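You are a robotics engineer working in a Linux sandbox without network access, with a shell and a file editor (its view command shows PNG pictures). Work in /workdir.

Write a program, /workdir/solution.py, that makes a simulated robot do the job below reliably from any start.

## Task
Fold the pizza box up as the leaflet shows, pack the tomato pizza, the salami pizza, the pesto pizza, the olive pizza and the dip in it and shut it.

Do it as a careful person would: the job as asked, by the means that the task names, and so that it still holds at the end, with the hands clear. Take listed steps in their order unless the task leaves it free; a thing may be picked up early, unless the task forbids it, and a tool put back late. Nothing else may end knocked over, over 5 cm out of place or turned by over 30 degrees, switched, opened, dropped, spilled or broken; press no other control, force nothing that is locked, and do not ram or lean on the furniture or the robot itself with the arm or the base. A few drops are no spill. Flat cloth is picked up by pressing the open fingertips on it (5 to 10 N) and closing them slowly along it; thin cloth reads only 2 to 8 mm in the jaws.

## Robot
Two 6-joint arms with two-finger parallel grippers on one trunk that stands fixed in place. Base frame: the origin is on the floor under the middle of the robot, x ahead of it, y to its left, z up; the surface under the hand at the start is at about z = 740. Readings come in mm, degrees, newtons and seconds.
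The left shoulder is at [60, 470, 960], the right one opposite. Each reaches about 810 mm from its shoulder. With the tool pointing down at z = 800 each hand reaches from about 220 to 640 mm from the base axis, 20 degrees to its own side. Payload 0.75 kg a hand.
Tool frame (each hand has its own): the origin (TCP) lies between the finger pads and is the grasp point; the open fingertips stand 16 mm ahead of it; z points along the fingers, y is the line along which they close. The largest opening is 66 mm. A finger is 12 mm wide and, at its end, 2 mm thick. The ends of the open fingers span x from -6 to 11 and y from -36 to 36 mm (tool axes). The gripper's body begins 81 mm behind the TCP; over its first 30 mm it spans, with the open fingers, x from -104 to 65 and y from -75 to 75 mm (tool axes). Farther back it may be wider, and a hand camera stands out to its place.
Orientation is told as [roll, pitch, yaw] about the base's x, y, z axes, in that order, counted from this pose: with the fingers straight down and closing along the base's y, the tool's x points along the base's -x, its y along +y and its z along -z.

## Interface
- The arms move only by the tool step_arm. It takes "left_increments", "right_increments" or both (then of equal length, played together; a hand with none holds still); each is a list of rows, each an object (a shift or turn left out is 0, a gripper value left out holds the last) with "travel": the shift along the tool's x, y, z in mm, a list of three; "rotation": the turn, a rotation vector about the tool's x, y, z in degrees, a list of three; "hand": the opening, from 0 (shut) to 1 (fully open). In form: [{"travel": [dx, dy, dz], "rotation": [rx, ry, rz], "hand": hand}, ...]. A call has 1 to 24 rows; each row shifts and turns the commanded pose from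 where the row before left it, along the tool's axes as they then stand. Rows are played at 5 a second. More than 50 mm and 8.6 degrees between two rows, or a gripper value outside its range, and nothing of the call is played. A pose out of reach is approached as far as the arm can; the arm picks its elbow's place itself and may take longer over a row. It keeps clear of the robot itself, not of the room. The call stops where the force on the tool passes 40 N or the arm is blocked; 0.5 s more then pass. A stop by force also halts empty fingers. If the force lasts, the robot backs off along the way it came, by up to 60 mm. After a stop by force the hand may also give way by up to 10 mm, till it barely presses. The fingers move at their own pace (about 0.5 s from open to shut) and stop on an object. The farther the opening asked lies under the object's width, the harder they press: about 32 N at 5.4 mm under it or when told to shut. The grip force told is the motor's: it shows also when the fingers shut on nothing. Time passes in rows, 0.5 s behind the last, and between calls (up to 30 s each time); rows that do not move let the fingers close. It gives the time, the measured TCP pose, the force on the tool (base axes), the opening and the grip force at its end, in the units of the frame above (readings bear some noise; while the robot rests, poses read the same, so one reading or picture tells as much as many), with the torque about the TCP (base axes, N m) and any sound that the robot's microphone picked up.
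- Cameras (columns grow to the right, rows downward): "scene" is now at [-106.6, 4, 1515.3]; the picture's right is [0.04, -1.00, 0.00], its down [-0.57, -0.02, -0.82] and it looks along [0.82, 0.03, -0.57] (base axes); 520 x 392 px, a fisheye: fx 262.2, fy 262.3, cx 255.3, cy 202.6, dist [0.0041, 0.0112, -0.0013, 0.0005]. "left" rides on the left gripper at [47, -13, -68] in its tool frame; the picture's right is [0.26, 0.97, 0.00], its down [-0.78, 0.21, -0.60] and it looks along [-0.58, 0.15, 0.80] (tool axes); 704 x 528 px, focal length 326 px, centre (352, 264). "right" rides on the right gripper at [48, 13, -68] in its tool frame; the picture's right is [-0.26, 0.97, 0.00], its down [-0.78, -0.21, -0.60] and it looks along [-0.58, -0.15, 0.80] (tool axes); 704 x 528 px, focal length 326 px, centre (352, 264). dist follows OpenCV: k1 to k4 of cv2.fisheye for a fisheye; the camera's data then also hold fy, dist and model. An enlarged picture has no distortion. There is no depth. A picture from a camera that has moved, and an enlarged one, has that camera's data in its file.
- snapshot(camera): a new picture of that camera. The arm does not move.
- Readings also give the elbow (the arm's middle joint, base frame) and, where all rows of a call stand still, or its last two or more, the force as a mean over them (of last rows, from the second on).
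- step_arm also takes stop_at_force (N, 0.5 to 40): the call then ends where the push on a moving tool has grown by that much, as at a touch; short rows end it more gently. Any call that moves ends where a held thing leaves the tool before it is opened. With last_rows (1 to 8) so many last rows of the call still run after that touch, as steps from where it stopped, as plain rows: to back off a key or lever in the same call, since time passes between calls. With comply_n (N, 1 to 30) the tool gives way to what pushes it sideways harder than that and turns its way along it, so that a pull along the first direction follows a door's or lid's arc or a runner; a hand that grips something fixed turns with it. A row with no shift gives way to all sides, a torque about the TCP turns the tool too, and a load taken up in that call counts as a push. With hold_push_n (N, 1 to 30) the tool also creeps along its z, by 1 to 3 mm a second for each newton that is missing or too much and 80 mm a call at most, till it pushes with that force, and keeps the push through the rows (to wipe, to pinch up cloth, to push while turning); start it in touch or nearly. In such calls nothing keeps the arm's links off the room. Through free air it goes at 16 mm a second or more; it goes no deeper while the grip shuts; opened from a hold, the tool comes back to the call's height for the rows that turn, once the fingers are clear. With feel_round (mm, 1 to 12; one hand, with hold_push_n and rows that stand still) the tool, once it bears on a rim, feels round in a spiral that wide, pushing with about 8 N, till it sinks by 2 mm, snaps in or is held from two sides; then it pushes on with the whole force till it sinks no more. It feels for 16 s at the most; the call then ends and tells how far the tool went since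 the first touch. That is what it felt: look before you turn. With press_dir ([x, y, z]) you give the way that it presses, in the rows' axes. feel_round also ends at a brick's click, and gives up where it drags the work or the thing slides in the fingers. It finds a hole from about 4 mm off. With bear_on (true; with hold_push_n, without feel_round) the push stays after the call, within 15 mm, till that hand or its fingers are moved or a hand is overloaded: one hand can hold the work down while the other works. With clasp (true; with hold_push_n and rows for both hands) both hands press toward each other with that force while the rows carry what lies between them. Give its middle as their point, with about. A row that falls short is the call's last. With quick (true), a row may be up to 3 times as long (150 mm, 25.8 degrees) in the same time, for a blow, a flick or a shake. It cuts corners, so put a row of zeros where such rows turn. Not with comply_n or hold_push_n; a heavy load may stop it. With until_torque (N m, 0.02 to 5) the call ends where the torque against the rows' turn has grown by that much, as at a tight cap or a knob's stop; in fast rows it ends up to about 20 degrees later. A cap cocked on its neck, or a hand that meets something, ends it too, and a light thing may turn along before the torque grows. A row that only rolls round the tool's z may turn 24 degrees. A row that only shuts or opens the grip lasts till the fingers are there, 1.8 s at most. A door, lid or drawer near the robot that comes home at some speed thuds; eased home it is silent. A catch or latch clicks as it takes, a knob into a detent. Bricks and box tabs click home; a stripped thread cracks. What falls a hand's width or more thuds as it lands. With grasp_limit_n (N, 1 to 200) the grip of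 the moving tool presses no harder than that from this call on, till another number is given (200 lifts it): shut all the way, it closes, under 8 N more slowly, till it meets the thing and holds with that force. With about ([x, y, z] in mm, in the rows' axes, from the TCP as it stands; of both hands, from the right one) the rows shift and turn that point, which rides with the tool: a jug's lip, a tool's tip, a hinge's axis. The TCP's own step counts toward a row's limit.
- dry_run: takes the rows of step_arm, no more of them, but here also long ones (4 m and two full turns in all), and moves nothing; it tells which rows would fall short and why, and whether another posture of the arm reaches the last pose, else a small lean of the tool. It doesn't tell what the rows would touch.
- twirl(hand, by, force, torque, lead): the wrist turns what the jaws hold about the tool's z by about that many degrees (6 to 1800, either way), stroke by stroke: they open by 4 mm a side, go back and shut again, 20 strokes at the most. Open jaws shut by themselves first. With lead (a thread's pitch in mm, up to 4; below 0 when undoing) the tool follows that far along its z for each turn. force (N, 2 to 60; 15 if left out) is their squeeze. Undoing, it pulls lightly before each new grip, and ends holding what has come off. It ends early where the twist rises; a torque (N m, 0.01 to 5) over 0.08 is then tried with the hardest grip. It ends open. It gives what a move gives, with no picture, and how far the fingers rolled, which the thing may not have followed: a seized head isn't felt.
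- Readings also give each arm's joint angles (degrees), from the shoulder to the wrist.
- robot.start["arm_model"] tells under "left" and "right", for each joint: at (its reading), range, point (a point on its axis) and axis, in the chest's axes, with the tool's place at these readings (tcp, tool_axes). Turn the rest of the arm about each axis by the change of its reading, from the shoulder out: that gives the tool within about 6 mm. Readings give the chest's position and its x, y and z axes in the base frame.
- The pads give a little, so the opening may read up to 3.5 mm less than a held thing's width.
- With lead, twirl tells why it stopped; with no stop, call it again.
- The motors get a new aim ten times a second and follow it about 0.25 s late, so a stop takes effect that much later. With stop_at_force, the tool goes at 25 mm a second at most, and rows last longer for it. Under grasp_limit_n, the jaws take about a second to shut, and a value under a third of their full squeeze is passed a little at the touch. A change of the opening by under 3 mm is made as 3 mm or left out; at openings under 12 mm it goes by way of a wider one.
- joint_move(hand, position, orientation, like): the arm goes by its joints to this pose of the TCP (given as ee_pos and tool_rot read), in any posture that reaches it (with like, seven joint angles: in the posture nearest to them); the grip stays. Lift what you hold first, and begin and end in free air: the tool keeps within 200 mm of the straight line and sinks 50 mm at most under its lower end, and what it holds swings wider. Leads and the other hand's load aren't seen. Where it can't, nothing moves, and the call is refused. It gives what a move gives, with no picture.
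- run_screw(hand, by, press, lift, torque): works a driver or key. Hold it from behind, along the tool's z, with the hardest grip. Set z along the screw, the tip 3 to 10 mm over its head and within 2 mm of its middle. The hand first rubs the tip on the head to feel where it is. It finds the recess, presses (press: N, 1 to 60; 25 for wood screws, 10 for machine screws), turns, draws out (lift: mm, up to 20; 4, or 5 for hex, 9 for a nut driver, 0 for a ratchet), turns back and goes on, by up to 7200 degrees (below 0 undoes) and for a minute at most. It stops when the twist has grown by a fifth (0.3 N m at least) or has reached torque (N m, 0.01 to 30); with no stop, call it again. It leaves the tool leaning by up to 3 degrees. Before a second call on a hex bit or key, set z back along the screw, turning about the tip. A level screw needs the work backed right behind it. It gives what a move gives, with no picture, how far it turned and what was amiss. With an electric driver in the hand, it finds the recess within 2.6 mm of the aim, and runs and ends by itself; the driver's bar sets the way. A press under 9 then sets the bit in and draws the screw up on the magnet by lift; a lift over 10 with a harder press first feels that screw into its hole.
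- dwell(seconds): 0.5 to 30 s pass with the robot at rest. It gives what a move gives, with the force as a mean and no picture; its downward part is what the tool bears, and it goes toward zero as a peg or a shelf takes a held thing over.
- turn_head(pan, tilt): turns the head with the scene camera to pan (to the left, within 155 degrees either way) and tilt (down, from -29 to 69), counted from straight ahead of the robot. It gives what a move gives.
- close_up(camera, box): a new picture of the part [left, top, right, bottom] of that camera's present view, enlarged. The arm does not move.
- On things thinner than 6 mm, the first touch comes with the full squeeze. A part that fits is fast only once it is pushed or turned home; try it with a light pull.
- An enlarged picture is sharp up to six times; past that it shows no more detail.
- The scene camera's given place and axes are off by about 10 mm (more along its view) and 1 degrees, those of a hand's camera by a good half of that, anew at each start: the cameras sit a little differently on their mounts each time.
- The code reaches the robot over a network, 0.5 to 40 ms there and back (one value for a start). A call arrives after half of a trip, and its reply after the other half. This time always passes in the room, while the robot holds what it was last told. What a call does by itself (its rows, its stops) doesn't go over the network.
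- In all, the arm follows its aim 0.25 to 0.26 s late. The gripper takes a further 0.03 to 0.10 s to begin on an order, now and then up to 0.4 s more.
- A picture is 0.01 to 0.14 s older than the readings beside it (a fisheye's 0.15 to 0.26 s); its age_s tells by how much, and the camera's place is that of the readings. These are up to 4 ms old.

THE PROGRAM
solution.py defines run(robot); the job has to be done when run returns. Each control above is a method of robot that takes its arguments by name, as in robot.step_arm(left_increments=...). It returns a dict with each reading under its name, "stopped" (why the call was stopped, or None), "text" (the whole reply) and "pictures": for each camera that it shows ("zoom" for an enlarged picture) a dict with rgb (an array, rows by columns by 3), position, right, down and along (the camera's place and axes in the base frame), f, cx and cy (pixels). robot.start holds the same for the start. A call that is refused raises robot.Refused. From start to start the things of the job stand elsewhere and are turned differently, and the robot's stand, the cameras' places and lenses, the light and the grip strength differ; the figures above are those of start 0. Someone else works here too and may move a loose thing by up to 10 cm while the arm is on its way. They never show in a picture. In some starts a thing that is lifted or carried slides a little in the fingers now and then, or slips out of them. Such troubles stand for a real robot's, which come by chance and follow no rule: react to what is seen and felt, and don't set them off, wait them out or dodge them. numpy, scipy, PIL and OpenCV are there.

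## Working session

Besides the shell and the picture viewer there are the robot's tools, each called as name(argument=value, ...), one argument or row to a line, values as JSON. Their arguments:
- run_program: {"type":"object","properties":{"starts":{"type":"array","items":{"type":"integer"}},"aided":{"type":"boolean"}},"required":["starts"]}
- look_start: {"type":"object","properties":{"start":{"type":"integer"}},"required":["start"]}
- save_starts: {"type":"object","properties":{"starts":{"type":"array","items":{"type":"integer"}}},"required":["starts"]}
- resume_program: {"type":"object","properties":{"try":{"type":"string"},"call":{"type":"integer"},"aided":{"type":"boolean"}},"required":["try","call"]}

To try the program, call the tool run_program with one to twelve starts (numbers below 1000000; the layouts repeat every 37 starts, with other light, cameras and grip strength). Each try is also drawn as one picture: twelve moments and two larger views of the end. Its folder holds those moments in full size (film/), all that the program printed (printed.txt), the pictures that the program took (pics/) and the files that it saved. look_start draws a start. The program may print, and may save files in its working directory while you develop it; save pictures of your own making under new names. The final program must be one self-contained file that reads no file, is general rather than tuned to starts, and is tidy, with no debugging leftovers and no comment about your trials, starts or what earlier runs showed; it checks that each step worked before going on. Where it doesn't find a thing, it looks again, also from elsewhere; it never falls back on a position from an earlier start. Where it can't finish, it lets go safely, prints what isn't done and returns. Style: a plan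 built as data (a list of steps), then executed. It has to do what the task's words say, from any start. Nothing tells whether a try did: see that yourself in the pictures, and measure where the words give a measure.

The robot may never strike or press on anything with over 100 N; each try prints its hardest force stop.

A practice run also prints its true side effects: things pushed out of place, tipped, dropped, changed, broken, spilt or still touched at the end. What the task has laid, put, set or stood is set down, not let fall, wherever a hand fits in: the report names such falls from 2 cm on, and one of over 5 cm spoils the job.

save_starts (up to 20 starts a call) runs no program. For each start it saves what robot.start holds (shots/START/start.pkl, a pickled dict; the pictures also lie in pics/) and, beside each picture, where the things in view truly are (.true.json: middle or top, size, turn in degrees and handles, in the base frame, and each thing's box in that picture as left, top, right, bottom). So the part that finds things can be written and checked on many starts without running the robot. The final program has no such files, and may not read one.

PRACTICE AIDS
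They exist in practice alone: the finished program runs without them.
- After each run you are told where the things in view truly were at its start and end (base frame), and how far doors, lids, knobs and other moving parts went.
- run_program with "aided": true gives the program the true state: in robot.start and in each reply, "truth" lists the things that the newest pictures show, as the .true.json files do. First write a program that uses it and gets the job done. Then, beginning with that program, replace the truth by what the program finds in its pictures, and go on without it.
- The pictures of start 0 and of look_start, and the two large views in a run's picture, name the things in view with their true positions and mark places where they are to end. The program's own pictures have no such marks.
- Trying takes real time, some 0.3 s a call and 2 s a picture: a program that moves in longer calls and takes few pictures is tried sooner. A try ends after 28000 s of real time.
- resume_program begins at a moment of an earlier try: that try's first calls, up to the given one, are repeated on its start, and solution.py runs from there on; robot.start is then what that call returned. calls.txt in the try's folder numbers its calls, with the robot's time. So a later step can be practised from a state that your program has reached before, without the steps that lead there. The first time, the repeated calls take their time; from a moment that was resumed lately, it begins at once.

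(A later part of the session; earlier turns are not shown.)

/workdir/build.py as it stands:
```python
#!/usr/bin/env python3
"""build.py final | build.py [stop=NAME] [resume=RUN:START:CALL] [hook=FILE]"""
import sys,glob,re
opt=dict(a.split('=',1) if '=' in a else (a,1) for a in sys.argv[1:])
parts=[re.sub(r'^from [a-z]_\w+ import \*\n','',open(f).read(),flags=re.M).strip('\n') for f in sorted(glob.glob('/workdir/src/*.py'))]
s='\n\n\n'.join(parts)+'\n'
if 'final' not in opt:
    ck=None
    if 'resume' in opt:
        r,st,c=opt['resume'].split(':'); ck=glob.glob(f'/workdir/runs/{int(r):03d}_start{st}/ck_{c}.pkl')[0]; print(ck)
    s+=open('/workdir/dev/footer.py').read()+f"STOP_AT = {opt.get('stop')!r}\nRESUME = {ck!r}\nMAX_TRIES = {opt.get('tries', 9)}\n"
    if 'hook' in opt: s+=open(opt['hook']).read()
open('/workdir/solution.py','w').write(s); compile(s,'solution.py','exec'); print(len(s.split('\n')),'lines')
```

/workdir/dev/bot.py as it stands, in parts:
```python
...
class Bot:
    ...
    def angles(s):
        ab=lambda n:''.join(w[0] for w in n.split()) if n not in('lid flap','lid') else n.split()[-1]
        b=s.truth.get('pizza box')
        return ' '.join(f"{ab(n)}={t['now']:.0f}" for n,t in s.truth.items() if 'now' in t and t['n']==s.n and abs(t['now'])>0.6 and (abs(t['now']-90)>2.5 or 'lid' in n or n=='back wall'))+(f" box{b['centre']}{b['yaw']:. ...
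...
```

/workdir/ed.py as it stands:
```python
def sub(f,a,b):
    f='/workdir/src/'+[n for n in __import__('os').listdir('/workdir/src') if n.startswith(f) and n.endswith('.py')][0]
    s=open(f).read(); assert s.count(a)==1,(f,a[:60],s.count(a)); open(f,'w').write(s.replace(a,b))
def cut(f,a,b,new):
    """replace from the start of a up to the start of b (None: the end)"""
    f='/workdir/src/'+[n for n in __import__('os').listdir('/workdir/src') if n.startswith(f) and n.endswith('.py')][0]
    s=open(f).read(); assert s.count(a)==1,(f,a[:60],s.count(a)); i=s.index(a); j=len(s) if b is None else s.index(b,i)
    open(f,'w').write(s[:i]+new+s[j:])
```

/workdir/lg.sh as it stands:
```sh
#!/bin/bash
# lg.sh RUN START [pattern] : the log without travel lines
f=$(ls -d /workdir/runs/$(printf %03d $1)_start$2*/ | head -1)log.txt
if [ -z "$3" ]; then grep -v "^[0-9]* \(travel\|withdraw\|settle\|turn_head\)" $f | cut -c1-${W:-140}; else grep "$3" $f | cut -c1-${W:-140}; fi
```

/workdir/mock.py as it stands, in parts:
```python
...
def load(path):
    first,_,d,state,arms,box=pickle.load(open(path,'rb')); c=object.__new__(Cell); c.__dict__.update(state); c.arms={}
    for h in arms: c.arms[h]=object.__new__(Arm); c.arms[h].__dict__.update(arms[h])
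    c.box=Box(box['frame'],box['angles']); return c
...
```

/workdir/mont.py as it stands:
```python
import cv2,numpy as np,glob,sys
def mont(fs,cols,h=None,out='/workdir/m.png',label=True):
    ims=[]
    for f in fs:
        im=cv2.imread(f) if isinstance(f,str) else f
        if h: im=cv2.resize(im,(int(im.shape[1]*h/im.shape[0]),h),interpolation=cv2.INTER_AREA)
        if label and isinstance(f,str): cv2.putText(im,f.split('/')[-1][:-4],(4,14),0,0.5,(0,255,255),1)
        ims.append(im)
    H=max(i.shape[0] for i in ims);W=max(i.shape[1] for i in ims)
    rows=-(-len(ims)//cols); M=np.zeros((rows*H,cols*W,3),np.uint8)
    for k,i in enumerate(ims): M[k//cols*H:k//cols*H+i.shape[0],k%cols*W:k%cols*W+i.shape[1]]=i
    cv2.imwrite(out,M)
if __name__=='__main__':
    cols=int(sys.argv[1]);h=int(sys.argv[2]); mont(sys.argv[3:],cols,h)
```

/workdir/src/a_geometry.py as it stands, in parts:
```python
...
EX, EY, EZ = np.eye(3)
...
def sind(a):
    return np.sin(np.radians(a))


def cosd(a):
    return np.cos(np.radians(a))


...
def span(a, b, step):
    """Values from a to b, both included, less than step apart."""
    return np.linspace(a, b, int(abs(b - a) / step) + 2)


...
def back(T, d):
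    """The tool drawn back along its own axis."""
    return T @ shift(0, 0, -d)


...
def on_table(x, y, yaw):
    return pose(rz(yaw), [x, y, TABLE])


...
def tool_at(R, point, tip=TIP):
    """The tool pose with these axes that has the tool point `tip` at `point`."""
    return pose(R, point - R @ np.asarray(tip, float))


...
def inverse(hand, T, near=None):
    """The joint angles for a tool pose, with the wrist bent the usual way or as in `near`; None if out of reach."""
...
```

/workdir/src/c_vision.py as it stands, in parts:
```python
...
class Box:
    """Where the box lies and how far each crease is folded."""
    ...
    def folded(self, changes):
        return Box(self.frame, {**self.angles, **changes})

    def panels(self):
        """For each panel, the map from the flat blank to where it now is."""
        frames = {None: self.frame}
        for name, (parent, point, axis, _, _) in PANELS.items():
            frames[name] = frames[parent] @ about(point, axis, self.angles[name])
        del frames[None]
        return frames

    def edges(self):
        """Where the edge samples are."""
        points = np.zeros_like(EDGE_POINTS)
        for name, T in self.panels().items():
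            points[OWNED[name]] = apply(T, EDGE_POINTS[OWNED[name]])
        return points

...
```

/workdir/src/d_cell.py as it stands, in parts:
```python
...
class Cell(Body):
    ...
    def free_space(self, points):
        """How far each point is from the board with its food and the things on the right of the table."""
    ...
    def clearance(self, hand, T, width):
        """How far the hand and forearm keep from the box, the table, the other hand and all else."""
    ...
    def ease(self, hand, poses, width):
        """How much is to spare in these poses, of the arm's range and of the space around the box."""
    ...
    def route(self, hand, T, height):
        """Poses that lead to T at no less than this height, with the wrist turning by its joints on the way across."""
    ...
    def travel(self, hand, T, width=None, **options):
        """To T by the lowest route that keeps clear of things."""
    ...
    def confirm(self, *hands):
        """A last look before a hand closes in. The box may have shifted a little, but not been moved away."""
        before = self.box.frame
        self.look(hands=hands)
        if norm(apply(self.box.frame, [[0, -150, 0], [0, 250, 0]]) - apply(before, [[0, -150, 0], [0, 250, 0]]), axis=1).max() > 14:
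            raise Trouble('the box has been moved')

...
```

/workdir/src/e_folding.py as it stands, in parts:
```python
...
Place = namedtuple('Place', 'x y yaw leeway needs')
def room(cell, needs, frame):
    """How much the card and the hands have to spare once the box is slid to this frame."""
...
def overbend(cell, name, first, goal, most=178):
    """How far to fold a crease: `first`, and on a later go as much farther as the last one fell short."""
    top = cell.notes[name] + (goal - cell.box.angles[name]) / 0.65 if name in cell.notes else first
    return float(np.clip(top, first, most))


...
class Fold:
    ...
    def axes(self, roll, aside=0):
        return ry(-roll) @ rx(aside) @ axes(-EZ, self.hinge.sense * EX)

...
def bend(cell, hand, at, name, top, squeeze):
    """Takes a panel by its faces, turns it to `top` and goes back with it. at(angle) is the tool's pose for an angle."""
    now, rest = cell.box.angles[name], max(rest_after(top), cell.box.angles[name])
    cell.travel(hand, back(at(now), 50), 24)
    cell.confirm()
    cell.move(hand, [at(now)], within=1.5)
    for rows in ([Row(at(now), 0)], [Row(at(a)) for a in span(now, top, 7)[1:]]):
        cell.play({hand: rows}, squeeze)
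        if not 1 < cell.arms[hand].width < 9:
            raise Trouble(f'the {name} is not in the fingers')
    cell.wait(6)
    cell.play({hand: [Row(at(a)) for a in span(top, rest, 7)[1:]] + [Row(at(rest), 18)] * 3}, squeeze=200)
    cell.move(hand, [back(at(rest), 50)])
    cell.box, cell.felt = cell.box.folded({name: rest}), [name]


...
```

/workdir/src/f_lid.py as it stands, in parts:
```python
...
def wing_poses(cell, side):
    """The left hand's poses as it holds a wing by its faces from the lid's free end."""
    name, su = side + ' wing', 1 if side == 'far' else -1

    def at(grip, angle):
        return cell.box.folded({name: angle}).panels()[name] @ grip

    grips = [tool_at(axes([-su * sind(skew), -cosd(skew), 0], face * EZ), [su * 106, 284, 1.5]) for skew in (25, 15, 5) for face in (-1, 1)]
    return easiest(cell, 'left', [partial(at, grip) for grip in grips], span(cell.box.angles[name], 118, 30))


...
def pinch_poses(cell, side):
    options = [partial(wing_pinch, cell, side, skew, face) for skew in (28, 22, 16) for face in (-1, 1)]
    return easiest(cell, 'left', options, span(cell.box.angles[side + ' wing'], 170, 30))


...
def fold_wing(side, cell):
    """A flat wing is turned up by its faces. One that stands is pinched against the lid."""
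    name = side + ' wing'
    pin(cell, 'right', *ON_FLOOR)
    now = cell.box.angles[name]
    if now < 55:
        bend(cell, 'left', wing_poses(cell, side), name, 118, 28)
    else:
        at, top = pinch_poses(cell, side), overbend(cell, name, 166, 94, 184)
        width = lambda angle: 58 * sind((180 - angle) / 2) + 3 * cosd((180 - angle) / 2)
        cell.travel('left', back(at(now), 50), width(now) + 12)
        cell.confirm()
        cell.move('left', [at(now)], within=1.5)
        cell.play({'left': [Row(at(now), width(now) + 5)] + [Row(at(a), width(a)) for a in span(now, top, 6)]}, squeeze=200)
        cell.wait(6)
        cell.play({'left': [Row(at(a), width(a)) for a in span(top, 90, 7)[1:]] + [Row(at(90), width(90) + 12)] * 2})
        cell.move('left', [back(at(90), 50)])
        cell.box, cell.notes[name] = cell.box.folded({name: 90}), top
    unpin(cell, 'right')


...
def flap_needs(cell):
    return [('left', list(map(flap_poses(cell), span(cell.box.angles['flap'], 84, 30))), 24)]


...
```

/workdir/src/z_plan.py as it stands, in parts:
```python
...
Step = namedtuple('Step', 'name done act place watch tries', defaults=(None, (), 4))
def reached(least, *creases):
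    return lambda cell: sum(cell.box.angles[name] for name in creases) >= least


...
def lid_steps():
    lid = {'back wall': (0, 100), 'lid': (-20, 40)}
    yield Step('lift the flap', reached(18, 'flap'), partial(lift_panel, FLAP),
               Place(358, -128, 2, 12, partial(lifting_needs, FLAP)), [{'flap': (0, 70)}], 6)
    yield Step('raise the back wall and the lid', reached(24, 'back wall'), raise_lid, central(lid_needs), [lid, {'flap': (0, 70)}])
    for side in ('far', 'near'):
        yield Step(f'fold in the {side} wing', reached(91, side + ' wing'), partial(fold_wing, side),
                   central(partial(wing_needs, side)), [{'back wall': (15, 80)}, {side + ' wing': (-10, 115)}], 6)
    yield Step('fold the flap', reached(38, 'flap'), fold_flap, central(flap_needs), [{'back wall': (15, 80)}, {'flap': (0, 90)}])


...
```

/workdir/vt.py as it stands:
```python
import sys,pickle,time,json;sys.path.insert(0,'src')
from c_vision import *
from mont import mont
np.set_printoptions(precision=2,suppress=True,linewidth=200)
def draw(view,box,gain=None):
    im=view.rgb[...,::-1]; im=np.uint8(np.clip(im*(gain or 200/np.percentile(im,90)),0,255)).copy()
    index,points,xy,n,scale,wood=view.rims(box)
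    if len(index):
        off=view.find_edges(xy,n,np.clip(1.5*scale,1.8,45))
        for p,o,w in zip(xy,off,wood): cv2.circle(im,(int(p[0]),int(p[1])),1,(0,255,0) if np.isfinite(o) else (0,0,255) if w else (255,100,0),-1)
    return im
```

```bash
cd /workdir; W=150 ./lg.sh 89 2 | grep -v "roll_edge\|pry\|hold\|let_go" | head -150; cat runs/089_start2/printed.txt
```

```text
488 ==== ATTEMPT lift the flap fw=90 wt=82 iw=97 fs=89 ffe=90 fbe=88 ns=89 nfe=90 nbe=88 box370,-49,742,8,0
490 LOOK [373.1 -47.6 740. ] 7.9 d[3.1 1.4] -0.1 m327/0 rms0.30 wt=88.0(82) iw=102.7(97)
491 slide_by_side r:e[-1.7 -1.1 -0.9] F[2. 1. 2.] w24.4 g0.1  
494 slide_by_side r:e[-0.2  0.1 -1.1] F[2. 1. 0.] w2.0 g23.6  
495 slide_by_side r:e[-1.7  1.  -0.4] F[ 2.  2. -0.] w2.0 g23.9 box354,-128,742,2,0 
496 slide_by_side r:e[0.5 0.2 0.2] F[-1.  0. -2.] w19.9 g0.0  
501 LOOK [ 356.5 -127.4  740. ] 2.3 d[2.5 0.6] 0.3 m825/0 rms0.38 wt=87.5(82) iw=102.2(97)
504 LOOK [ 356.9 -127.6  740. ] 2.4 d[2.9 0.4] 0.4 m381/0 rms0.29 wt=87.5(82) iw=102.2(97)
507 bear_down l:e[-1.6 -0.1 -0.1] F[-0. -1. 20.] w54.0 g0.0  
524 LOOK [ 357.7 -134.1  740. ] 2.2 d[2.7 0.9] 0.2 m816/0 rms0.38 wt=87.4(82) iw=102.1(97) flap=24.8(26)
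524 ==== RESULT 488 lift the flap flap=25(26) ok t55
524 ==== ATTEMPT raise the back wall and the lid fw=90 wt=82 iw=97 flap=26 fs=89 ffe=90 fbe=88 ns=89 nfe=90 nbe=88 box355,-135,742,2,0
526 LOOK [ 357.9 -134.2  740. ] 2.2 d[2.9 0.8] 0.2 m333/0 rms0.31 wt=87.4(82) iw=102.1(97)
527 slide_by_side r:e[-1.1 -0.5  0.6] F[1. 0. 1.] w24.4 g0.1  
528 slide_by_side r:e[-0.9 -0.4 -0.3] F[ 1. -0.  8.] w2.0 g24.2 box354,-135,742,2,0 
529 slide_by_side r:e[ 0.2 -1.4 -0.3] F[-4. -5.  3.] w2.0 g24.0 box355,-36,741,3,0 
530 slide_by_side r:e[-1.2 -0.  -0.4] F[ 0.  0. -1.] w19.9 g0.1 bw=-2 box355,-35,742,3,0 
535 LOOK [358.1 -34.4 740. ] 3.0 d[3.1 0.6] -0.0 m765/0 rms0.38 wt=88.0(82) iw=102.6(97)
537 LOOK [358.3 -34.4 740. ] 3.1 d[3.3 0.6] 0.1 m320/0 rms0.32 wt=88.0(82) iw=102.6(97)
538 pin r:e[-1.9  0.8 -0.3] F[-2.  1. 21.] w0.0 g18.6 bw=0 box356,-35,741,3,0 
540 raise_lid l:e[ 0.2 -0.1 -0.1] F[-1.  1.  2.] w39.8 g0.1  
541 raise_lid l:e[-0.3  0.4  0.3] F[-2. -0.  2.] w39.8 g0.1  
542 raise_lid l:e[-1.3  1.2 -0.6] F[ 0.  0. -3.] w40.0 g0.2 flap=28 
543 raise_lid l:e[-0.1  1.3 -1.2] F[-3.  2. -1.] w40.0 g0.6 flap=30 
544 raise_lid l:e[0.7 1.1 0.6] F[-3.  6. -2.] w40.0 g0.5  
545 raise_lid  
546 raise_lid l:e[-0.2 -1.5  1. ] F[ 1. -0.  0.] w39.8 g0.2 flap=27 
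547 raise_lid l:e[ 0.2 -1.4  1.4] F[ 4. -1. -1.] w39.8 g0.1  
548 unpin r:e[1.1 0.9 0.5] F[-0. -0. -2.] w0.0 g18.8 box355,-36,741,3,0 
555 LOOK [357.6 -35.3 740. ] 3.0 d[2.6 0.7] 0.0 m648/0 rms0.36 wt=88.2(82) iw=102.8(97) bw=37.0(36) lid=-1.7(-1) flap=27.0(26)
555 ==== RESULT 524 raise the back wall and  bw=37(36) lid=-2(-1) flap=27(26) ok t119
555 ==== ATTEMPT fold in the far wing fw=90 wt=82 iw=97 bw=36 flap=26 fs=89 ffe=90 fbe=88 ns=89 nfe=90 nbe=88 box355,-36,741,3,0
557 LOOK [358.  -35.2 740. ] 3.1 d[3.  0.8] 0.1 m326/0 rms0.30 wt=88.2(82) iw=102.8(97)
558 pin r:e[-1.4  0.1 -0.1] F[-3. -3. 22.] w0.0 g18.9 box356,-35,741,3,0 
560 LOOK [359.  -33.7 740. ] 3.2 d[3.  1.3] 0.2 m306/0 rms0.32 wt=88.2(82) iw=102.8(97)
561 bend l:e[-0.9  0.1  0.8] F[1. 0. 2.] w23.8 g0.1  
562 bend l:e[-0.5 -0.3 -0.1] F[0. 1. 2.] w2.0 g24.0  
563 bend l:e[1.1 0.2 0.5] F[ 6. -3. -1.] w2.0 g23.9 flap=15 fwg=116 box356,-34,741,3,0 
564 bend  
565 bend l:e[-0.  -0.1  0.1] F[-3.  1.  0.] w17.9 g0.0 flap=20 fwg=67 
566 bend l:e[-1.5 -1.6 -0.5] F[ 1.  1. -2.] w17.9 g0.0  
567 unpin r:e[-0.1  0.1  0.3] F[ 2.  1. -2.] w0.0 g18.9 box355,-35,741,3,0 
574 LOOK [357.4 -34.4 740. ] 3.5 d[2.4 0.6] 0.5 m594/0 rms0.37 wt=88.4(82) iw=102.9(97) bw=37.3(37) flap=26.7(20) fwg=66.2(67)
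574 ==== RESULT 555 fold in the far wing bw=37(37) fwg=66(67)  t169
574 ==== ATTEMPT fold in the far wing fw=90 wt=82 iw=97 bw=37 lid=-2 flap=20 fs=89 ffe=90 fbe=88 fwg=67 ns=89 nfe=90 nbe=88 box355,-35,741,3,0
576 LOOK [357.9 -34.4 740. ] 3.6 d[2.9 0.6] 0.6 m281/0 rms0.30 wt=88.4(82) iw=102.9(97) flap=26.5(20)
577 pin r:e[-3.9  0.2 -0.2] F[-2. -2. 16.] w0.0 g19.2 box356,-34,741,3,0 
579 LOOK [358.5 -33.8 740. ] 3.7 d[2.5 0.2] 0.7 m260/0 rms0.31 wt=88.4(82) iw=102.9(97) flap=26.4(20)
580 fold_wing l:e[-0.2  1.   0.5] F[1. 1. 1.] w62.7 g0.0  
581 fold_wing l:e[4.3 2.  2.5] F[-1.  1.  1.] w10.4 g6.7 fwg=156 box355,-33,741,5,0 stopped in row 19 (left hand): the held thing left the tool; the c
582 fold_wing l:e[ 1.5  3.2 -2.1] F[-2. -0. -0.] w11.5 g3.6 r:e[-4.4  1.1 -0.2] F[-3. -3.  9.] w0.0 g18.6  stopped in row 5 (left hand): the held thin
583 fold_wing l:e[ 1.6  3.3 -1.9] F[-1.  1.  1.] w9.8 g3.2 r:e[-4.4  1.2 -0.1] F[-2. -3.  5.] w0.0 g19.2 fwg=160 stopped in row 2 (left hand): the hel
584 fold_wing l:e[ 1.8  3.2 -2. ] F[ 5.  0. -2.] w9.8 g3.4 r:e[-4.3  1.2 -0.3] F[-5. -3. 26.] w0.0 g18.8  
585 fold_wing  
586 fold_wing l:e[-0.8 -0.  -3.2] F[1. 0. 1.] w55.2 g0.1 fwg=92 
587 fold_wing l:e[-1.5  0.3 -2.4] F[-0. -0. -2.] w55.2 g0.0  
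588 unpin r:e[-2.6 -0.5 -2.3] F[-1. -1. -2.] w0.0 g18.8 box354,-34,741,5,0 
599 LOOK [356.8 -33.3 740. ] 4.9 d[2.8 0.7] -0.1 m594/0 rms0.36 wt=88.0(82) iw=102.7(97) bw=36.9(37) flap=26.3(20) fwg=90.3(92)
599 ==== RESULT 574 fold in the far wing bw=37(37) fwg=90(92)  t222
599 ==== ATTEMPT fold in the far wing fw=90 wt=82 iw=97 bw=37 lid=-1 flap=20 fs=89 ffe=90 fbe=88 fwg=92 ns=89 nfe=90 nbe=88 box354,-34,741,5,0
601 LOOK [356.7 -33.7 740. ] 5.0 d[2.7 0.3] -0.0 m285/0 rms0.30 wt=88.0(82) iw=102.7(97) flap=26.1(20)
602 pin r:e[-0.6  0.1 -0.2] F[ 2.  2. 18.] w0.0 g18.7  
604 LOOK [356.9 -33.5 740. ] 5.0 d[2.9 0.5] 0.0 m267/0 rms0.33 wt=88.0(82) iw=102.7(97) flap=25.9(20)
605 fold_wing l:e[ 0.9  1.3 -1.3] F[ 0. -1.  1.] w54.9 g0.0  
608 fold_wing l:e[3.2 0.7 1.3] F[-1.  0.  0.] w9.0 g2.5 fwg=166 stopped in row 16 (left hand): the held thing left the tool; the commanded pose is now
609 fold_wing l:e[3.2 0.8 1.3] F[-1. -1. -0.] w6.2 g3.4 r:e[-1.   0.2 -0.1] F[-2. -3.  4.] w0.0 g18.9 fwg=171 stopped in row 2 (left hand): the held t
610 fold_wing l:e[ 2.4  2.3 -0.7] F[4. 1. 3.] w6.2 g3.7 r:e[-0.9  0.2 -0.2] F[-4. -5. 25.] w0.0 g18.5  
611 fold_wing bw=36 
612 fold_wing l:e[-2.   0.5 -2.2] F[1. 0. 1.] w55.2 g0.1 fwg=102 
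613 fold_wing l:e[-1.5 -0.9 -3.9] F[-0. -1. -2.] w55.2 g0.1  
614 unpin r:e[-1.  -1.  -1.6] F[ 0. -0. -2.] w0.0 g18.8  
625 LOOK [356.1 -33.3 740. ] 5.4 d[2.1 0.7] 0.4 m594/0 rms0.36 wt=88.0(82) iw=102.6(97) bw=36.7(37) flap=25.7(20) fwg=101.2(102)
625 ==== RESULT 599 fold in the far wing bw=37(37) fwg=101(102) ok t275
625 ==== ATTEMPT fold in the near wing fw=90 wt=82 iw=97 bw=37 lid=-1 flap=20 fs=89 ffe=90 fbe=88 fwg=102 ns=89 nfe=90 nbe=88 box354,-34,741,5,0
627 LOOK [356.3 -33.4 740. ] 5.5 d[2.3 0.6] 0.5 m286/0 rms0.31 wt=88.0(82) iw=102.6(97) flap=25.5(20)
628 pin r:e[-0.9 -0.4  0.1] F[-3. -3. 17.] w0.0 g18.1  
630 LOOK [356.6 -32.6 740. ] 5.4 d[2.6 0.4] 0.4 m274/0 rms0.38 wt=88.0(82) iw=102.6(97) flap=24.6(20)
631 bend l:e[-0.4  0.   0.9] F[-1.  2.  2.] w24.4 g0.0  
632 bend l:e[-0.6 -1.4  0.4] F[-3.  5.  2.] w2.0 g23.9  
633 bend l:e[-0.4 -0.7  0.3] F[-0. -4. -2.] w2.2 g24.1 flap=-17 nwg=116 
634 bend nwg=116 
635 bend l:e[1.5 0.1 0.5] F[ 2. -1. -2.] w17.9 g0.0 flap=-3 nwg=67 
636 bend l:e[-0.2 -2.   0. ] F[ 4. -2. -2.] w17.9 g0.0  
637 unpin r:e[ 0.5 -0.2  0. ] F[-0. -0. -2.] w0.0 g19.0  
645 LOOK [356.4 -32.2 740. ] 5.4 d[2.4 0.8] 0.4 m583/7 rms0.35 wt=88.3(82) iw=102.9(97) bw=36.4(37) flap=24.6(-3) nwg=68.2(67)
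645 ==== RESULT 625 fold in the near wing bw=36(37) nwg=68(67)  t327
645 ==== ATTEMPT fold in the near wing fw=90 wt=82 iw=97 bw=37 lid=-3 flap=-3 fs=89 ffe=90 fbe=88 fwg=102 ns=89 nfe=90 nbe=88 nwg=67 box354,-33,741,5,
647 LOOK [356.8 -32.  740. ] 5.4 d[2.8 1. ] 0.4 m258/7 rms0.35 wt=88.3(82) iw=102.9(97) flap=24.6(-3)
648 slide_by_side r:e[-1.2 -0.5 -0.1] F[0. 2. 1.] w24.1 g0.0  
649 slide_by_side r:e[-1.4 -0.5 -1.1] F[-0.  1.  6.] w2.0 g23.7  
650 slide_by_side r:e[-0.1 -1.5 -1. ] F[-1. -3.  1.] w2.0 g24.0 box355,-32,741,3,0 
651 slide_by_side r:e[1.  1.8 1.1] F[ 1. -0. -2.] w19.9 g0.0  
656 LOOK [358.1 -31.5 740. ] 3.4 d[3.1 0.5] 0.4 m600/7 rms0.32 wt=88.1(82) iw=102.8(97) flap=24.6(-3)
658 LOOK [358.3 -31.6 740. ] 3.4 d[3.3 0.4] 0.4 m304/7 rms0.31 wt=88.1(82) iw=102.8(97) flap=24.6(-3)
659 pin r:e[ 0.   0.5 -0.4] F[ 0. -2. 21.] w0.0 g18.6 box356,-31,741,3,0 
664 LOOK [365.7 -32.3 740. ] 10.0 d[ 9.7 -1.3] 7.0 m94/10 rms0.46 wt=88.1(82) iw=102.8(97) flap=24.6(-3)
665 recover l:e[ 0.8 -1.   2. ] F[ 2. -0. -3.] w65.8 g0.1  
666 recover r:e[ 0.2 -1.1  0.1] F[ 3.  2. -2.] w14.0 g0.0 box356,-34,741,3,0 
673 LOOK [358.5 -33.5 740. ] 3.2 d[2.5 0.5] 0.2 m568/6 rms0.39 wt=88.3(82) iw=102.9(97) bw=26.1(28) flap=24.6(-3) nwg=57.2(67)
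673 ==== RESULT 645 fold in the near wing bw=26(28) nwg=57(67)  t369
673 ==== ATTEMPT fold in the near wing fw=90 wt=82 iw=97 bw=28 lid=-3 flap=-3 fs=89 ffe=90 fbe=88 fwg=102 ns=89 nfe=90 nbe=88 nwg=67 box356,-34,741,3,
675 LOOK [358.8 -33.6 740. ] 3.4 d[2.8 0.4] 0.4 m289/6 rms0.29 wt=88.3(82) iw=102.9(97) flap=24.6(-3) nwg=57.1(67)
676 slide_by_side r:e[ 0.7 -1.3 -2.3] F[0. 1. 1.] w24.1 g0.0  
678 slide_by_side r:e[0.5 0.7 1.6] F[5. 4. 0.] w2.0 g24.0 box357,-34,742,4,0 
679 slide_by_side r:e[0.2 0.7 0.8] F[4. 4. 0.] w2.0 g23.9 box355,-34,741,0,0 
680 slide_by_side r:e[1.2 0.8 0.5] F[ 0.  0. -2.] w19.9 g0.1 box355,-35,741,0,0 
685 LOOK [357.7 -33.8 740. ] 0.3 d[2.7 1.2] 0.3 m554/6 rms0.37 wt=88.5(82) iw=103.1(97) flap=24.6(-3) nwg=57.6(67)
687 LOOK [358.1 -33.8 740. ] 0.5 d[3.1 1.2] 0.5 m273/6 rms0.28 wt=88.5(82) iw=103.1(97) flap=24.6(-3) nwg=57.7(67)
688 pin r:e[-0.6 -0.4 -0. ] F[-2. -4. 20.] w0.0 g17.8 box355,-34,741,0,0 
712 LOOK [363.9 -35.6 740. ] 6.3 d[ 8.9 -1.6] 6.3 m91/21 rms0.45 wt=88.5(82) iw=103.1(97) flap=24.5(-3) nwg=58.0(67)
713 recover l:e[ 0.8 -0.3  1.5] F[-1. -1. -2.] w65.8 g0.0  
714 recover r:e[0.3 0.6 1.4] F[ 3.  2. -1.] w14.0 g0.1 box355,-37,741,0,0 
722 LOOK [357.6 -36.4 740. ] 0.3 d[2.6 0.6] 0.3 m618/6 rms0.39 wt=88.6(82) iw=103.1(97) bw=16.1(18) flap=24.2(-3) nwg=59.3(67)
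722 ==== RESULT 673 fold in the near wing bw=16(18) nwg=59(67)  t447
722 ==== ATTEMPT fold in the near wing fw=90 wt=82 iw=97 bw=18 lid=-3 flap=-3 fs=89 ffe=90 fbe=88 fwg=102 ns=89 nfe=90 nbe=88 nwg=67 box355,-37,741,0,
724 LOOK [357.8 -36.3 740. ] 0.4 d[2.8 0.7] 0.4 m302/6 rms0.37 wt=88.6(82) iw=103.1(97) flap=23.8(-3) nwg=58.9(67)
725 pin r:e[ 0.8 -0.2 -0.2] F[-2. -2. 21.] w0.0 g19.3 box355,-36,741,0,0 
749 LOOK [367.6 -46.9 740. ] 8.1 d[ 12.6 -10.9] 8.1 m82/21 rms0.46 wt=88.6(82) iw=103.1(97) flap=23.8(-3) nwg=58.9(67)
750 recover l:e[ 0.7 -0.3 -0.7] F[ 1.  1. -4.] w65.8 g0.1  
751 recover r:e[-0.6  1.5 -0.7] F[ 3.  4. -2.] w14.0 g0.0 box356,-39,741,0,0 
759 LOOK [358.6 -38.3 740. ] 0.5 d[2.6 0.7] 0.5 m318/41 rms0.34 wt=88.4(82) iw=103.0(97) bw=77.4(18) flap=23.8(-3) nwg=65.5(67)
759 ==== RESULT 722 fold in the near wing bw=77(18) nwg=65(67)  t517
759 ==== ATTEMPT fold in the near wing fw=90 wt=82 iw=97 bw=18 lid=-3 flap=-3 fs=89 ffe=90 fbe=88 fwg=102 ns=89 nfe=90 nbe=88 nwg=67 box356,-39,741,0,
782 LOOK [357.9 -40.2 740. ] 0.7 d[ 1.9 -1.2] 0.7 m142/49 rms0.40 wt=88.4(82) iw=103.0(97) bw=77.1(18) flap=23.8(-3)
783 pin r:e[-0.5 -0.9 -0.3] F[-1. -3. 19.] w0.0 g18.9  
788 LOOK [358.7 -37.8 740. ] 0.5 d[2.7 1.2] 0.5 m235/31 rms0.36 wt=88.4(82) iw=103.0(97) bw=77.2(18) flap=23.8(-3)
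789 fold_wing l:e[-0.7  0.9  1.7] F[-1.  2. -0.] w63.0 g0.1  
793 fold_wing l:e[-0.6  0.8  0.1] F[-2.  3. -0.] w10.4 g0.0  
794 fold_wing  
795 fold_wing l:e[-0.1  0.6  1.9] F[ 2. -3. -2.] w55.2 g0.0  
796 fold_wing l:e[-0.1  1.3  1.3] F[ 2. -2. -0.] w55.2 g0.0  
797 unpin r:e[ 0.3 -0.9  1.1] F[-0. -0. -2.] w0.0 g18.9 box355,-40,741,0,0 
804 LOOK [357.8 -38.4 740. ] 0.7 d[2.8 1.6] 0.7 m463/19 rms0.39 wt=88.8(82) iw=103.3(97) bw=9.5(18) flap=23.7(-3) nwg=66.4(67)
804 ==== RESULT 759 fold in the near wing bw=9(18) nwg=66(67)  t586
804 ==== ATTEMPT fold in the near wing fw=90 wt=82 iw=97 bw=18 lid=-3 flap=-3 fs=89 ffe=90 fbe=88 fwg=102 ns=89 nfe=90 nbe=88 nwg=67 box355,-40,741,0,
806 LOOK [358.1 -38.3 740. ] 0.7 d[3.1 1.7] 0.7 m198/20 rms0.33 wt=88.8(82) iw=103.3(97) bw=8.7(18) flap=23.7(-3)
807 pin r:e[-0.9 -0.2 -0.3] F[-2. -4. 17.] w0.0 g17.3 box356,-39,741,0,0 
810 recover l:e[ 0.2 -0.4 -2.2] F[ 2.  1. -3.] w66.1 g0.0  
811 recover r:e[-1.8  0.1 -2.2] F[ 1.  3. -2.] w14.0 g0.0 box355,-44,741,0,0 
823 LOOK [358.3 -42.8 740. ] 0.4 d[3.3 1.2] 0.4 m309/37 rms0.29 wt=88.9(82) iw=103.4(97) bw=76.6(17) flap=23.7(-3) nwg=80.4(67)
823 ==== RESULT 804 fold in the near wing bw=77(17) nwg=80(67)  t619
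823 END fw=90 wt=82 iw=97 bw=17 lid=-3 flap=-3 fs=89 ffe=90 fbe=88 fwg=102 ns=89 nfe=90 nbe=88 nwg=67 box355,-44,741,0,0
fold in the near wing: the box has been moved
fold in the near wing: the box has been moved
fold in the near wing: the box has been moved
fold in the near wing: stopped in row 14 (left hand): the force on the tool passed its limit at 43 N (the readings are from after the stop); the commanded pose is now the measured one
calls 823 first not done: fold in the near wing
```

```bash
cd /workdir; cat > t22.py <<'EOF'
from mock import *
c=load('runs/089_start2/ck_645.pkl'); c.box=Box(on_table(358.1,-31.5,3.4),c.box.angles)
for side in ('far','near'):
  c.box.angles[side+' wing']=68
  for skew in (28,22,16):
    for face in (-1,1):
        at=partial(wing_pinch,c,side,skew,face)
        P=[back(at(68),50),at(68),at(120),at(166)]
        print(side,skew,face,[round(c.ease('left',[p],24)) for p in P],[round(c.clearance('left',p,w)) for p,w in zip(P,(63,63,30,10))],inverse('left',P[1]),P[0][:3,3])
at=pinch_poses(c,'near'); T=back(at(68),50); print(at.args[1:])
for h in (0, 835, 870, 910, 960, 1010):
    r=c.route('left',T,h)
    if r: print(h,np.array([c.clearance('left',P,63) for P in r]).round().astype(int))
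for side,su in (('far',1),('near',-1)):
  c.box.angles[side+' wing']=0
  for skew in (35,25,15,5):
    for face in (-1,1):
        g=tool_at(axes([-su * sind(skew), -cosd(skew), 0], face * EZ), [su * 106, 284, 1.5])
        at=lambda a:c.box.folded({side+' wing':a}).panels()[side+' wing']@g
        P=[back(at(0),50),at(0),at(60),at(118)]
        print(side,skew,face,[round(c.ease('left',[p],24)) for p in P],inverse('left',P[1]),inverse('left',P[3]))
EOF
python3 t22.py; ls runs/089_start2/pics | sed -n 50,75p | tr '\n' ' '; grep -n "snapshot\|close_up" runs/089_start2/calls.txt | awk -F'[: ]' '$2>=488' | awk -F'[: ]' '{printf "%s ",$2}'
```

```text
far 28 -1 [27, 26, 28, 30] [26, 6, -8, -4] [  7.53  42.12 104.78  80.44  83.67   5.33] [435.12 272.1  863.56]
far 28 1 [0, -1, 2, 16] [26, 6, -7, -2] [   7.62   41.19  105.57   80.5    83.64 -174.53] [432.66 271.8  867.91]
far 22 -1 [32, 30, 32, 34] [23, 6, -5, -1] [  7.99  37.91 108.27  80.09  77.57   6.2 ] [431.77 272.09 869.72]
far 22 1 [2, 0, 2, 18] [23, 6, -4, -3] [   8.16   37.    109.     80.18   77.51 -173.6 ] [429.22 271.29 873.94]
far 16 -1 [37, 35, 36, 38] [20, 6, -3, -5] [  8.82  33.77 111.45  79.74  71.32   7.46] [428.27 271.36 875.74]
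far 16 1 [3, 2, 3, 21] [20, 6, -2, -9] [   9.07   32.87  112.11   79.86   71.22 -172.27] [425.65 270.07 879.8 ]
near 28 -1 [-12, -3, -5, 6] [-4, 6, -7, -2] [  26.37   29.29  158.83  136.02   85.29 -157.85] [248.15 260.84 867.91]
near 28 1 [-47, -31, -58, -19] [-41, -25, -29, -4] [ 26.78  30.91 158.89 136.5   86.55  21.03] [245.68 260.85 863.56]
near 22 -1 [-6, 8, 1, 17] [11, 6, -4, -3] [  24.9    22.3   158.06  130.95   74.42 -151.74] [251.63 260.73 873.94]
near 22 1 [-41, -27, -46, -9] [-35, -21, -17, -1] [ 25.13  23.77 158.32 131.53  75.57  26.92] [249.   261.23 869.72]
near 16 -1 [3, 12, 11, 20] [20, 6, -2, -9] [  24.16   16.24  156.43  124.52   64.65 -144.02] [255.31 259.95 879.8 ]
near 16 1 [-33, -22, -33, 1] [-22, -16, -5, -5] [ 24.24  17.46 156.87 125.23  65.6   34.47] [252.56 260.93 875.74]
('near', 16, -1)
0 [101  87  73  61  49  38  27  18  11   8   9  11  13  16  20  20]
835 [101  87  73  61  49  38  27  18  11   8   9  11  13  16  20  20]
870 [101  87  73  61  49  38  27  18  11   8   9  11  13  16  20  20]
910 [101  89  78  67  57  47  38  30  22  15   8   2   1   2   4  12  20]
960 [101  92  83  75  67  60  54  49  44  39  35  31  28   8  -1  10  20]
1010 [109 103  97  93  89  86  83  81  80  79  78  77  56  34  12  -2   9  20]
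far 35 -1 [19, 20, 39, 17] [ 10.61  48.16  74.75  52.62  94.42 -19.39] [ 32.22   9.28 118.79  20.35  26.72 -90.83]
far 35 1 [9, 12, 39, 17] [ 10.46  47.18  76.37  52.5   94.12 160.02] [ 31.43   9.29 119.1   21.24  26.64  87.63]
far 25 -1 [28, 27, 42, 20] [  9.71  41.13  86.5   55.88  82.94 -23.75] [  26.3    10.17  120.59   47.14   29.82 -120.34]
far 25 1 [14, 17, 43, 20] [  9.63  40.25  87.97  55.9   82.66 155.72] [ 25.53  10.43 120.74  47.84  29.97  58.28]
far 15 -1 [36, 33, 45, 28] [  9.37  34.83  97.25  61.08  71.86 -28.79] [  20.72   12.86  121.14   64.52   38.05 -140.73]
far 15 1 [20, 22, 45, 28] [  9.38  34.05  98.61  61.25  71.57 150.68] [ 20.03  13.34 121.12  64.84  38.3   38.26]
far 5 -1 [43, 39, 45, 21] [  9.74  29.28 107.15  68.78  61.27 -35.29] [  15.88   17.12  120.41   73.83   48.41 -153.16]
far 5 1 [26, 28, 45, 38] [  9.85  28.61 108.4   69.14  60.99 144.13] [ 15.31  17.78 120.22  73.9   48.64  26.1 ]
near 35 -1 [-12, -28, 8, 44] [  68.63    6.18  166.79 -155.88   55.75 -114.9 ] [ 34.19   5.91 123.93  35.27  54.41 125.83]
near 35 1 [-14, -31, 8, 45] [  70.67    6.97  166.57 -153.86   56.36   65.13] [ 34.6    6.39 122.91  35.13  54.65 -53.48]
near 25 -1 [-5, -13, 3, 37] [  52.49    1.57  166.64  174.69   47.2  -105.04] [ 31.08   2.95 131.43  48.29  47.62 112.59]
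near 25 1 [-6, -17, 2, 38] [ 54.6    2.01 166.85 177.18  47.81  74.33] [ 31.49   3.26 130.46  47.95  47.84 -66.48]
near 15 -1 [3, 3, 13, 34] [ 38.45   0.26 163.5  142.2   43.12 -88.32] [ 28.06   1.56 138.59  65.56  43.78  94.66]
near 15 1 [1, -1, 13, 34] [ 40.06   0.23 164.06 144.47  43.28  90.7 ] [ 28.44   1.63 137.67  64.94  43.91 -84.08]
near 5 -1 [14, 17, 23, 21] [ 28.88   2.09 158.21 114.18  45.08 -71.53] [ 25.32   2.3  145.16  85.49  44.56  73.49]
near 5 1 [13, 16, 4, 31] [ 29.89   1.71 159.   115.64  44.94 107.75] [  25.66    2.06  144.34   84.67   44.47 -104.96]
636_zoom.png 655_zoom.json 655_zoom.png 656_left.json 656_left.png 657_right.json 657_right.png 659_zoom.json 659_zoom.png 662_zoom.json 662_zoom.png 681_zoom.json 681_zoom.png 682_left.json 682_left.png 683_right.json 683_right.png 686_zoom.json 686_zoom.png 689_zoom.json 689_zoom.png 702_zoom.json 702_zoom.png 703_left.json 703_left.png 704_right.json 488 490 499 500 501 503 504 522 523 524 526 533 534 535 537 553 554 555 557 560 572 573 574 576 579 597 598 599 601 604 623 624 625 627 630 643 644 645 647 654 655 656 658 661 662 663 664 671 672 673 675 683 684 685 687 691 692 693 694 697 698 699 700 703 706 707 708 709 712 720 721 722 724 728 729 730 731 734 735 736 737 740 743 744 745 746 749 757 758 759 761 762 763 764 767 768 769 770 773 776 777 778 779 782 785 786 787 788 802 803 804 806 821 822 823 
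```

```bash
cd /workdir; cat > t22.py <<'EOF'
from mock import *
c=load('runs/089_start2/ck_645.pkl'); A={**c.box.angles,'flap':22}
def face(side,skew):
    su=1 if side=='far' else -1; out=[]
    for f in (-1,1):
        g=tool_at(axes([-su * sind(skew), -cosd(skew), 0], f * EZ), [su * 106, 284, 1.5])
        at=lambda a:c.box.folded({side+' wing':a}).panels()[side+' wing']@g
        out.append(c.ease('left',[back(at(0),50),*map(at,span(0,118,30))],24))
    return max(out)
def pinch(side,skew):
    out=[]
    for f in (-1,1):
        at=partial(wing_pinch,c,side,skew,f); out.append(c.ease('left',[back(at(68),50),*map(at,span(68,170,30))],30))
    return max(out)
c.board=(489,0.0,-400,300)
for yaw in (2,-6,-12,-18):
  for x,y in ((358,-32),(358,-80),(358,-128),(375,-80)):
    c.box=Box(on_table(x,y,yaw),{**A,'far wing':0,'near wing':0}); card=c.box.edges()
    r=[face('far',25),face('far',32),pinch('far',22),face('near',25),face('near',32),pinch('near',22),pinch('near',28),room(c,flap_needs(c),c.box.frame),c.free_space(card[card[:,0]>400]).min()]
    print(yaw,x,y,np.array(r).round().astype(int))
EOF
python3 t22.py
```

```text
2 358 -32 [ 21  18  28 -52 -52   3  -3  27  28]
2 358 -80 [ 19  18   2 -52 -52   4  -2  27  28]
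2 358 -128 [ 18  15   2 -52 -52   4 -52  24  28]
2 375 -80 [ 21  14   2 -52 -52  19   3  15  16]
-6 358 -32 [ 12   0  11  10 -52  27  23  12  13]
-6 358 -80 [  9 -52   2 -52 -52  28  26  12  13]
-6 358 -128 [   4 -101    2  -52  -52   29   18   12   13]
-6 375 -80 [   3 -101    2  -52  -52   32   29    3    4]
-12 358 -32 [-101 -101    3   19  -52   35   31    5    6]
-12 358 -80 [-101 -101    2   16  -52   36   35    5    6]
-12 358 -128 [-101 -101    2   10  -52   31   32    5    6]
-12 375 -80 [-101 -101    2   17  -52   36   36   -2   -1]
-18 358 -32 [-101 -101    2   28   20   38   35    0    1]
-18 358 -80 [-101 -101   -1   23   14   37   35    0    1]
-18 358 -128 [-101 -101 -101   18  -52   35   33    0    1]
-18 375 -80 [-101 -101 -101   24   15   36   33   -5   -4]
```

```bash
cd /workdir; cat > /tmp/e.py <<'EOF'
import sys; sys.path.insert(0,'/workdir')
from ed import *
sub('e',"""    cell.travel(hand, back(at(now), 50), 24)
    cell.confirm()
""","""    cell.travel(hand, back(at(now), 50), 24)
""")
sub('f',"""width(now) + 12)
        cell.confirm()
""","""width(now) + 12)
""")
sub('f',"""    grips = [tool_at(axes([-su * sind(skew), -cosd(skew), 0], face * EZ), [su * 106, 284, 1.5]) for skew in (25, 15, 5) for face in (-1, 1)]""",
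"""    grips = [tool_at(axes([-su * sind(25), -cosd(25), 0], face * EZ), [su * 106, 284, 1.5]) for face in (-1, 1)]""")
sub('f',"for skew in (28, 22, 16) for face","for skew in (28, 22) for face")
sub('f',"overbend(cell, name, 166, 94, 184)","overbend(cell, name, 167, 92, 184)")
cut('z',"    for side in ('far', 'near'):\n        yield Step(f'fold in the {side} wing'","\n\nPLAN",'''    for side, yaw in (('far', 0), ('near', -10)):
        yield Step(f'fold in the {side} wing', reached(88, side + ' wing'), partial(fold_wing, side), Place(358, -32, yaw, 30, partial(wing_needs, side)),
                   [{'back wall': (15, 80)}, {side + ' wing': (-10, 115)}, {'flap': (-15, 45)}], 6)
    yield Step('fold the flap', reached(38, 'flap'), fold_flap, Place(358, -32, -4, 30, flap_needs), [{'back wall': (15, 80)}, {'flap': (-15, 90)}])
''')
EOF
python3 /tmp/e.py; ./build.py resume=89:2:574 tries=2
```

```text
/workdir/runs/089_start2/ck_574.pkl
1792 lines
```

resume_program(
  try="089_start2",
  call=574,
  aided=true,
)

```text
start 2: the program ran to its end; ended at 1202 s after 140 calls; force stops 0; side effects: none; picture: runs/090_start2/film.png
truly, at the start (base frame, mm): pizza box middle [271.0, 4.0, 741.0], turned 1.0 degrees; tomato pizza middle [528.0, 186.0, 759.0], turned -87.0 degrees; pizza box inside top [271.0, 5.0, 743.0], turned 1.0 degrees; salami pizza middle [528.0, 88.0, 759.0], turned -92.0 degrees; pesto pizza middle [527.0, -10.0, 759.0], turned -88.0 degrees; olive pizza middle [527.0, -108.0, 759.0], turned -93.0 degrees; dip middle [527.0, -199.0, 763.0], turned -90.0 degrees; pizza box wall top middle [273.0, -141.0, 741.0], turned to -0.0 degrees (shut 90.0, open 0.0); pizza box front wall middle [273.0, -113.0, 741.0], turned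 to -0.0 degrees (shut 90.0, open 0.0); pizza box right front ear middle [384.0, -112.0, 741.0], turned to -0.0 degrees (shut 90.0, open 0.0); pizza box inner wall middle [274.0, -169.0, 741.0], turned to 0.0 degrees (shut 90.0, open 0.0); pizza box right side middle [382.0, 6.0, 741.0], turned to 0.0 degrees (shut 90.0, open 0.0); pizza box back wall middle [268.0, 120.0, 741.0], turned to -0.0 degrees (shut 90.0, open 0.0); pizza box right back ear middle [380.0, 122.0, 741.0], turned to 0.0 degrees (shut 90.0, open 0.0); pizza box right lid wing middle [368.0, 237.0, 741.0], turned to 0.0 degrees (shut 90.0, open 0.0); pizza box lid middle [266.0, 232.0, 741.0], turned to 0.0 degrees (shut 90.0, open 0.0)
truly, at the end (base frame, mm): pizza box middle [358.0, -37.0, 741.0], turned -12.0 degrees; tomato pizza middle [529.0, 186.0, 759.0], turned -87.0 degrees; pizza box inside top [358.0, -36.0, 743.0], turned -12.0 degrees; salami pizza middle [528.0, 88.0, 759.0], turned -92.0 degrees; pesto pizza middle [528.0, -10.0, 759.0], turned -88.0 degrees; olive pizza middle [527.0, -108.0, 759.0], turned -93.0 degrees; dip middle [527.0, -199.0, 763.0], turned -90.0 degrees; battery barrel middle [298.0, -397.0, 783.0], turned -90.0 degrees; pizza box lid flap middle [416.0, 231.0, 894.0], turned to 47.0 degrees (shut 90.0, open 0.0); microphone handle middle [418.0, -407.0, 792.0], turned -90.0 degrees; cell holder middle [298.0, -437.0, 753.0], turned -90.0 degrees; pizza box left lid wing middle [323.0, 168.0, 840.0], turned to 102.1 degrees (shut 90.0, open 0.0); pizza box wall top middle [339.0, -124.0, 792.0], turned to 81.7 degrees (shut 90.0, open 0.0); pizza box front wall middle [339.0, -127.0, 767.0], turned to 89.5 degrees (shut 90.0, open 0.0); pizza box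 inner wall middle [340.0, -120.0, 768.0], turned to 97.4 degrees (shut 90.0, open 0.0); pizza box lid middle [401.0, 160.0, 822.0], turned to -0.4 degrees (shut 90.0, open 0.0)
truly, parts that move: pizza box wall top turns from 90 (shut) to 0 (open) degrees: -0 at the start, -0 to 81.9 on the way, 81.7 at the end; pizza box front wall turns from 90 (shut) to 0 (open) degrees: -0 at the start, -0 to 89.5 on the way, 89.5 at the end; pizza box right front ear turns from 90 (shut) to 0 (open) degrees: -0 at the start, -0 to 89.6 on the way, 89.6 at the end; pizza box inner wall turns from 90 (shut) to 0 (open) degrees: 0 at the start, 0 to 97.4 on the way, 97.4 at the end; pizza box right side turns from 90 (shut) to 0 (open) degrees: 0 at the start, 0 to 89.4 on the way, 89.4 at the end; pizza box back wall turns from 90 (shut) to 0 (open) degrees: -0 at the start, -0.1 to 90 on the way, 36.5 at the end; pizza box right back ear turns from 90 (shut) to 0 (open) degrees: 0 at the start, 0 to 88.5 on the way, 88.4 at the end; pizza box right lid wing turns from 90 (shut) to 0 (open) degrees: 0 at the start, -0.5 to 172 on the way, 102.9 at the end
calls 714 first not done: None
```

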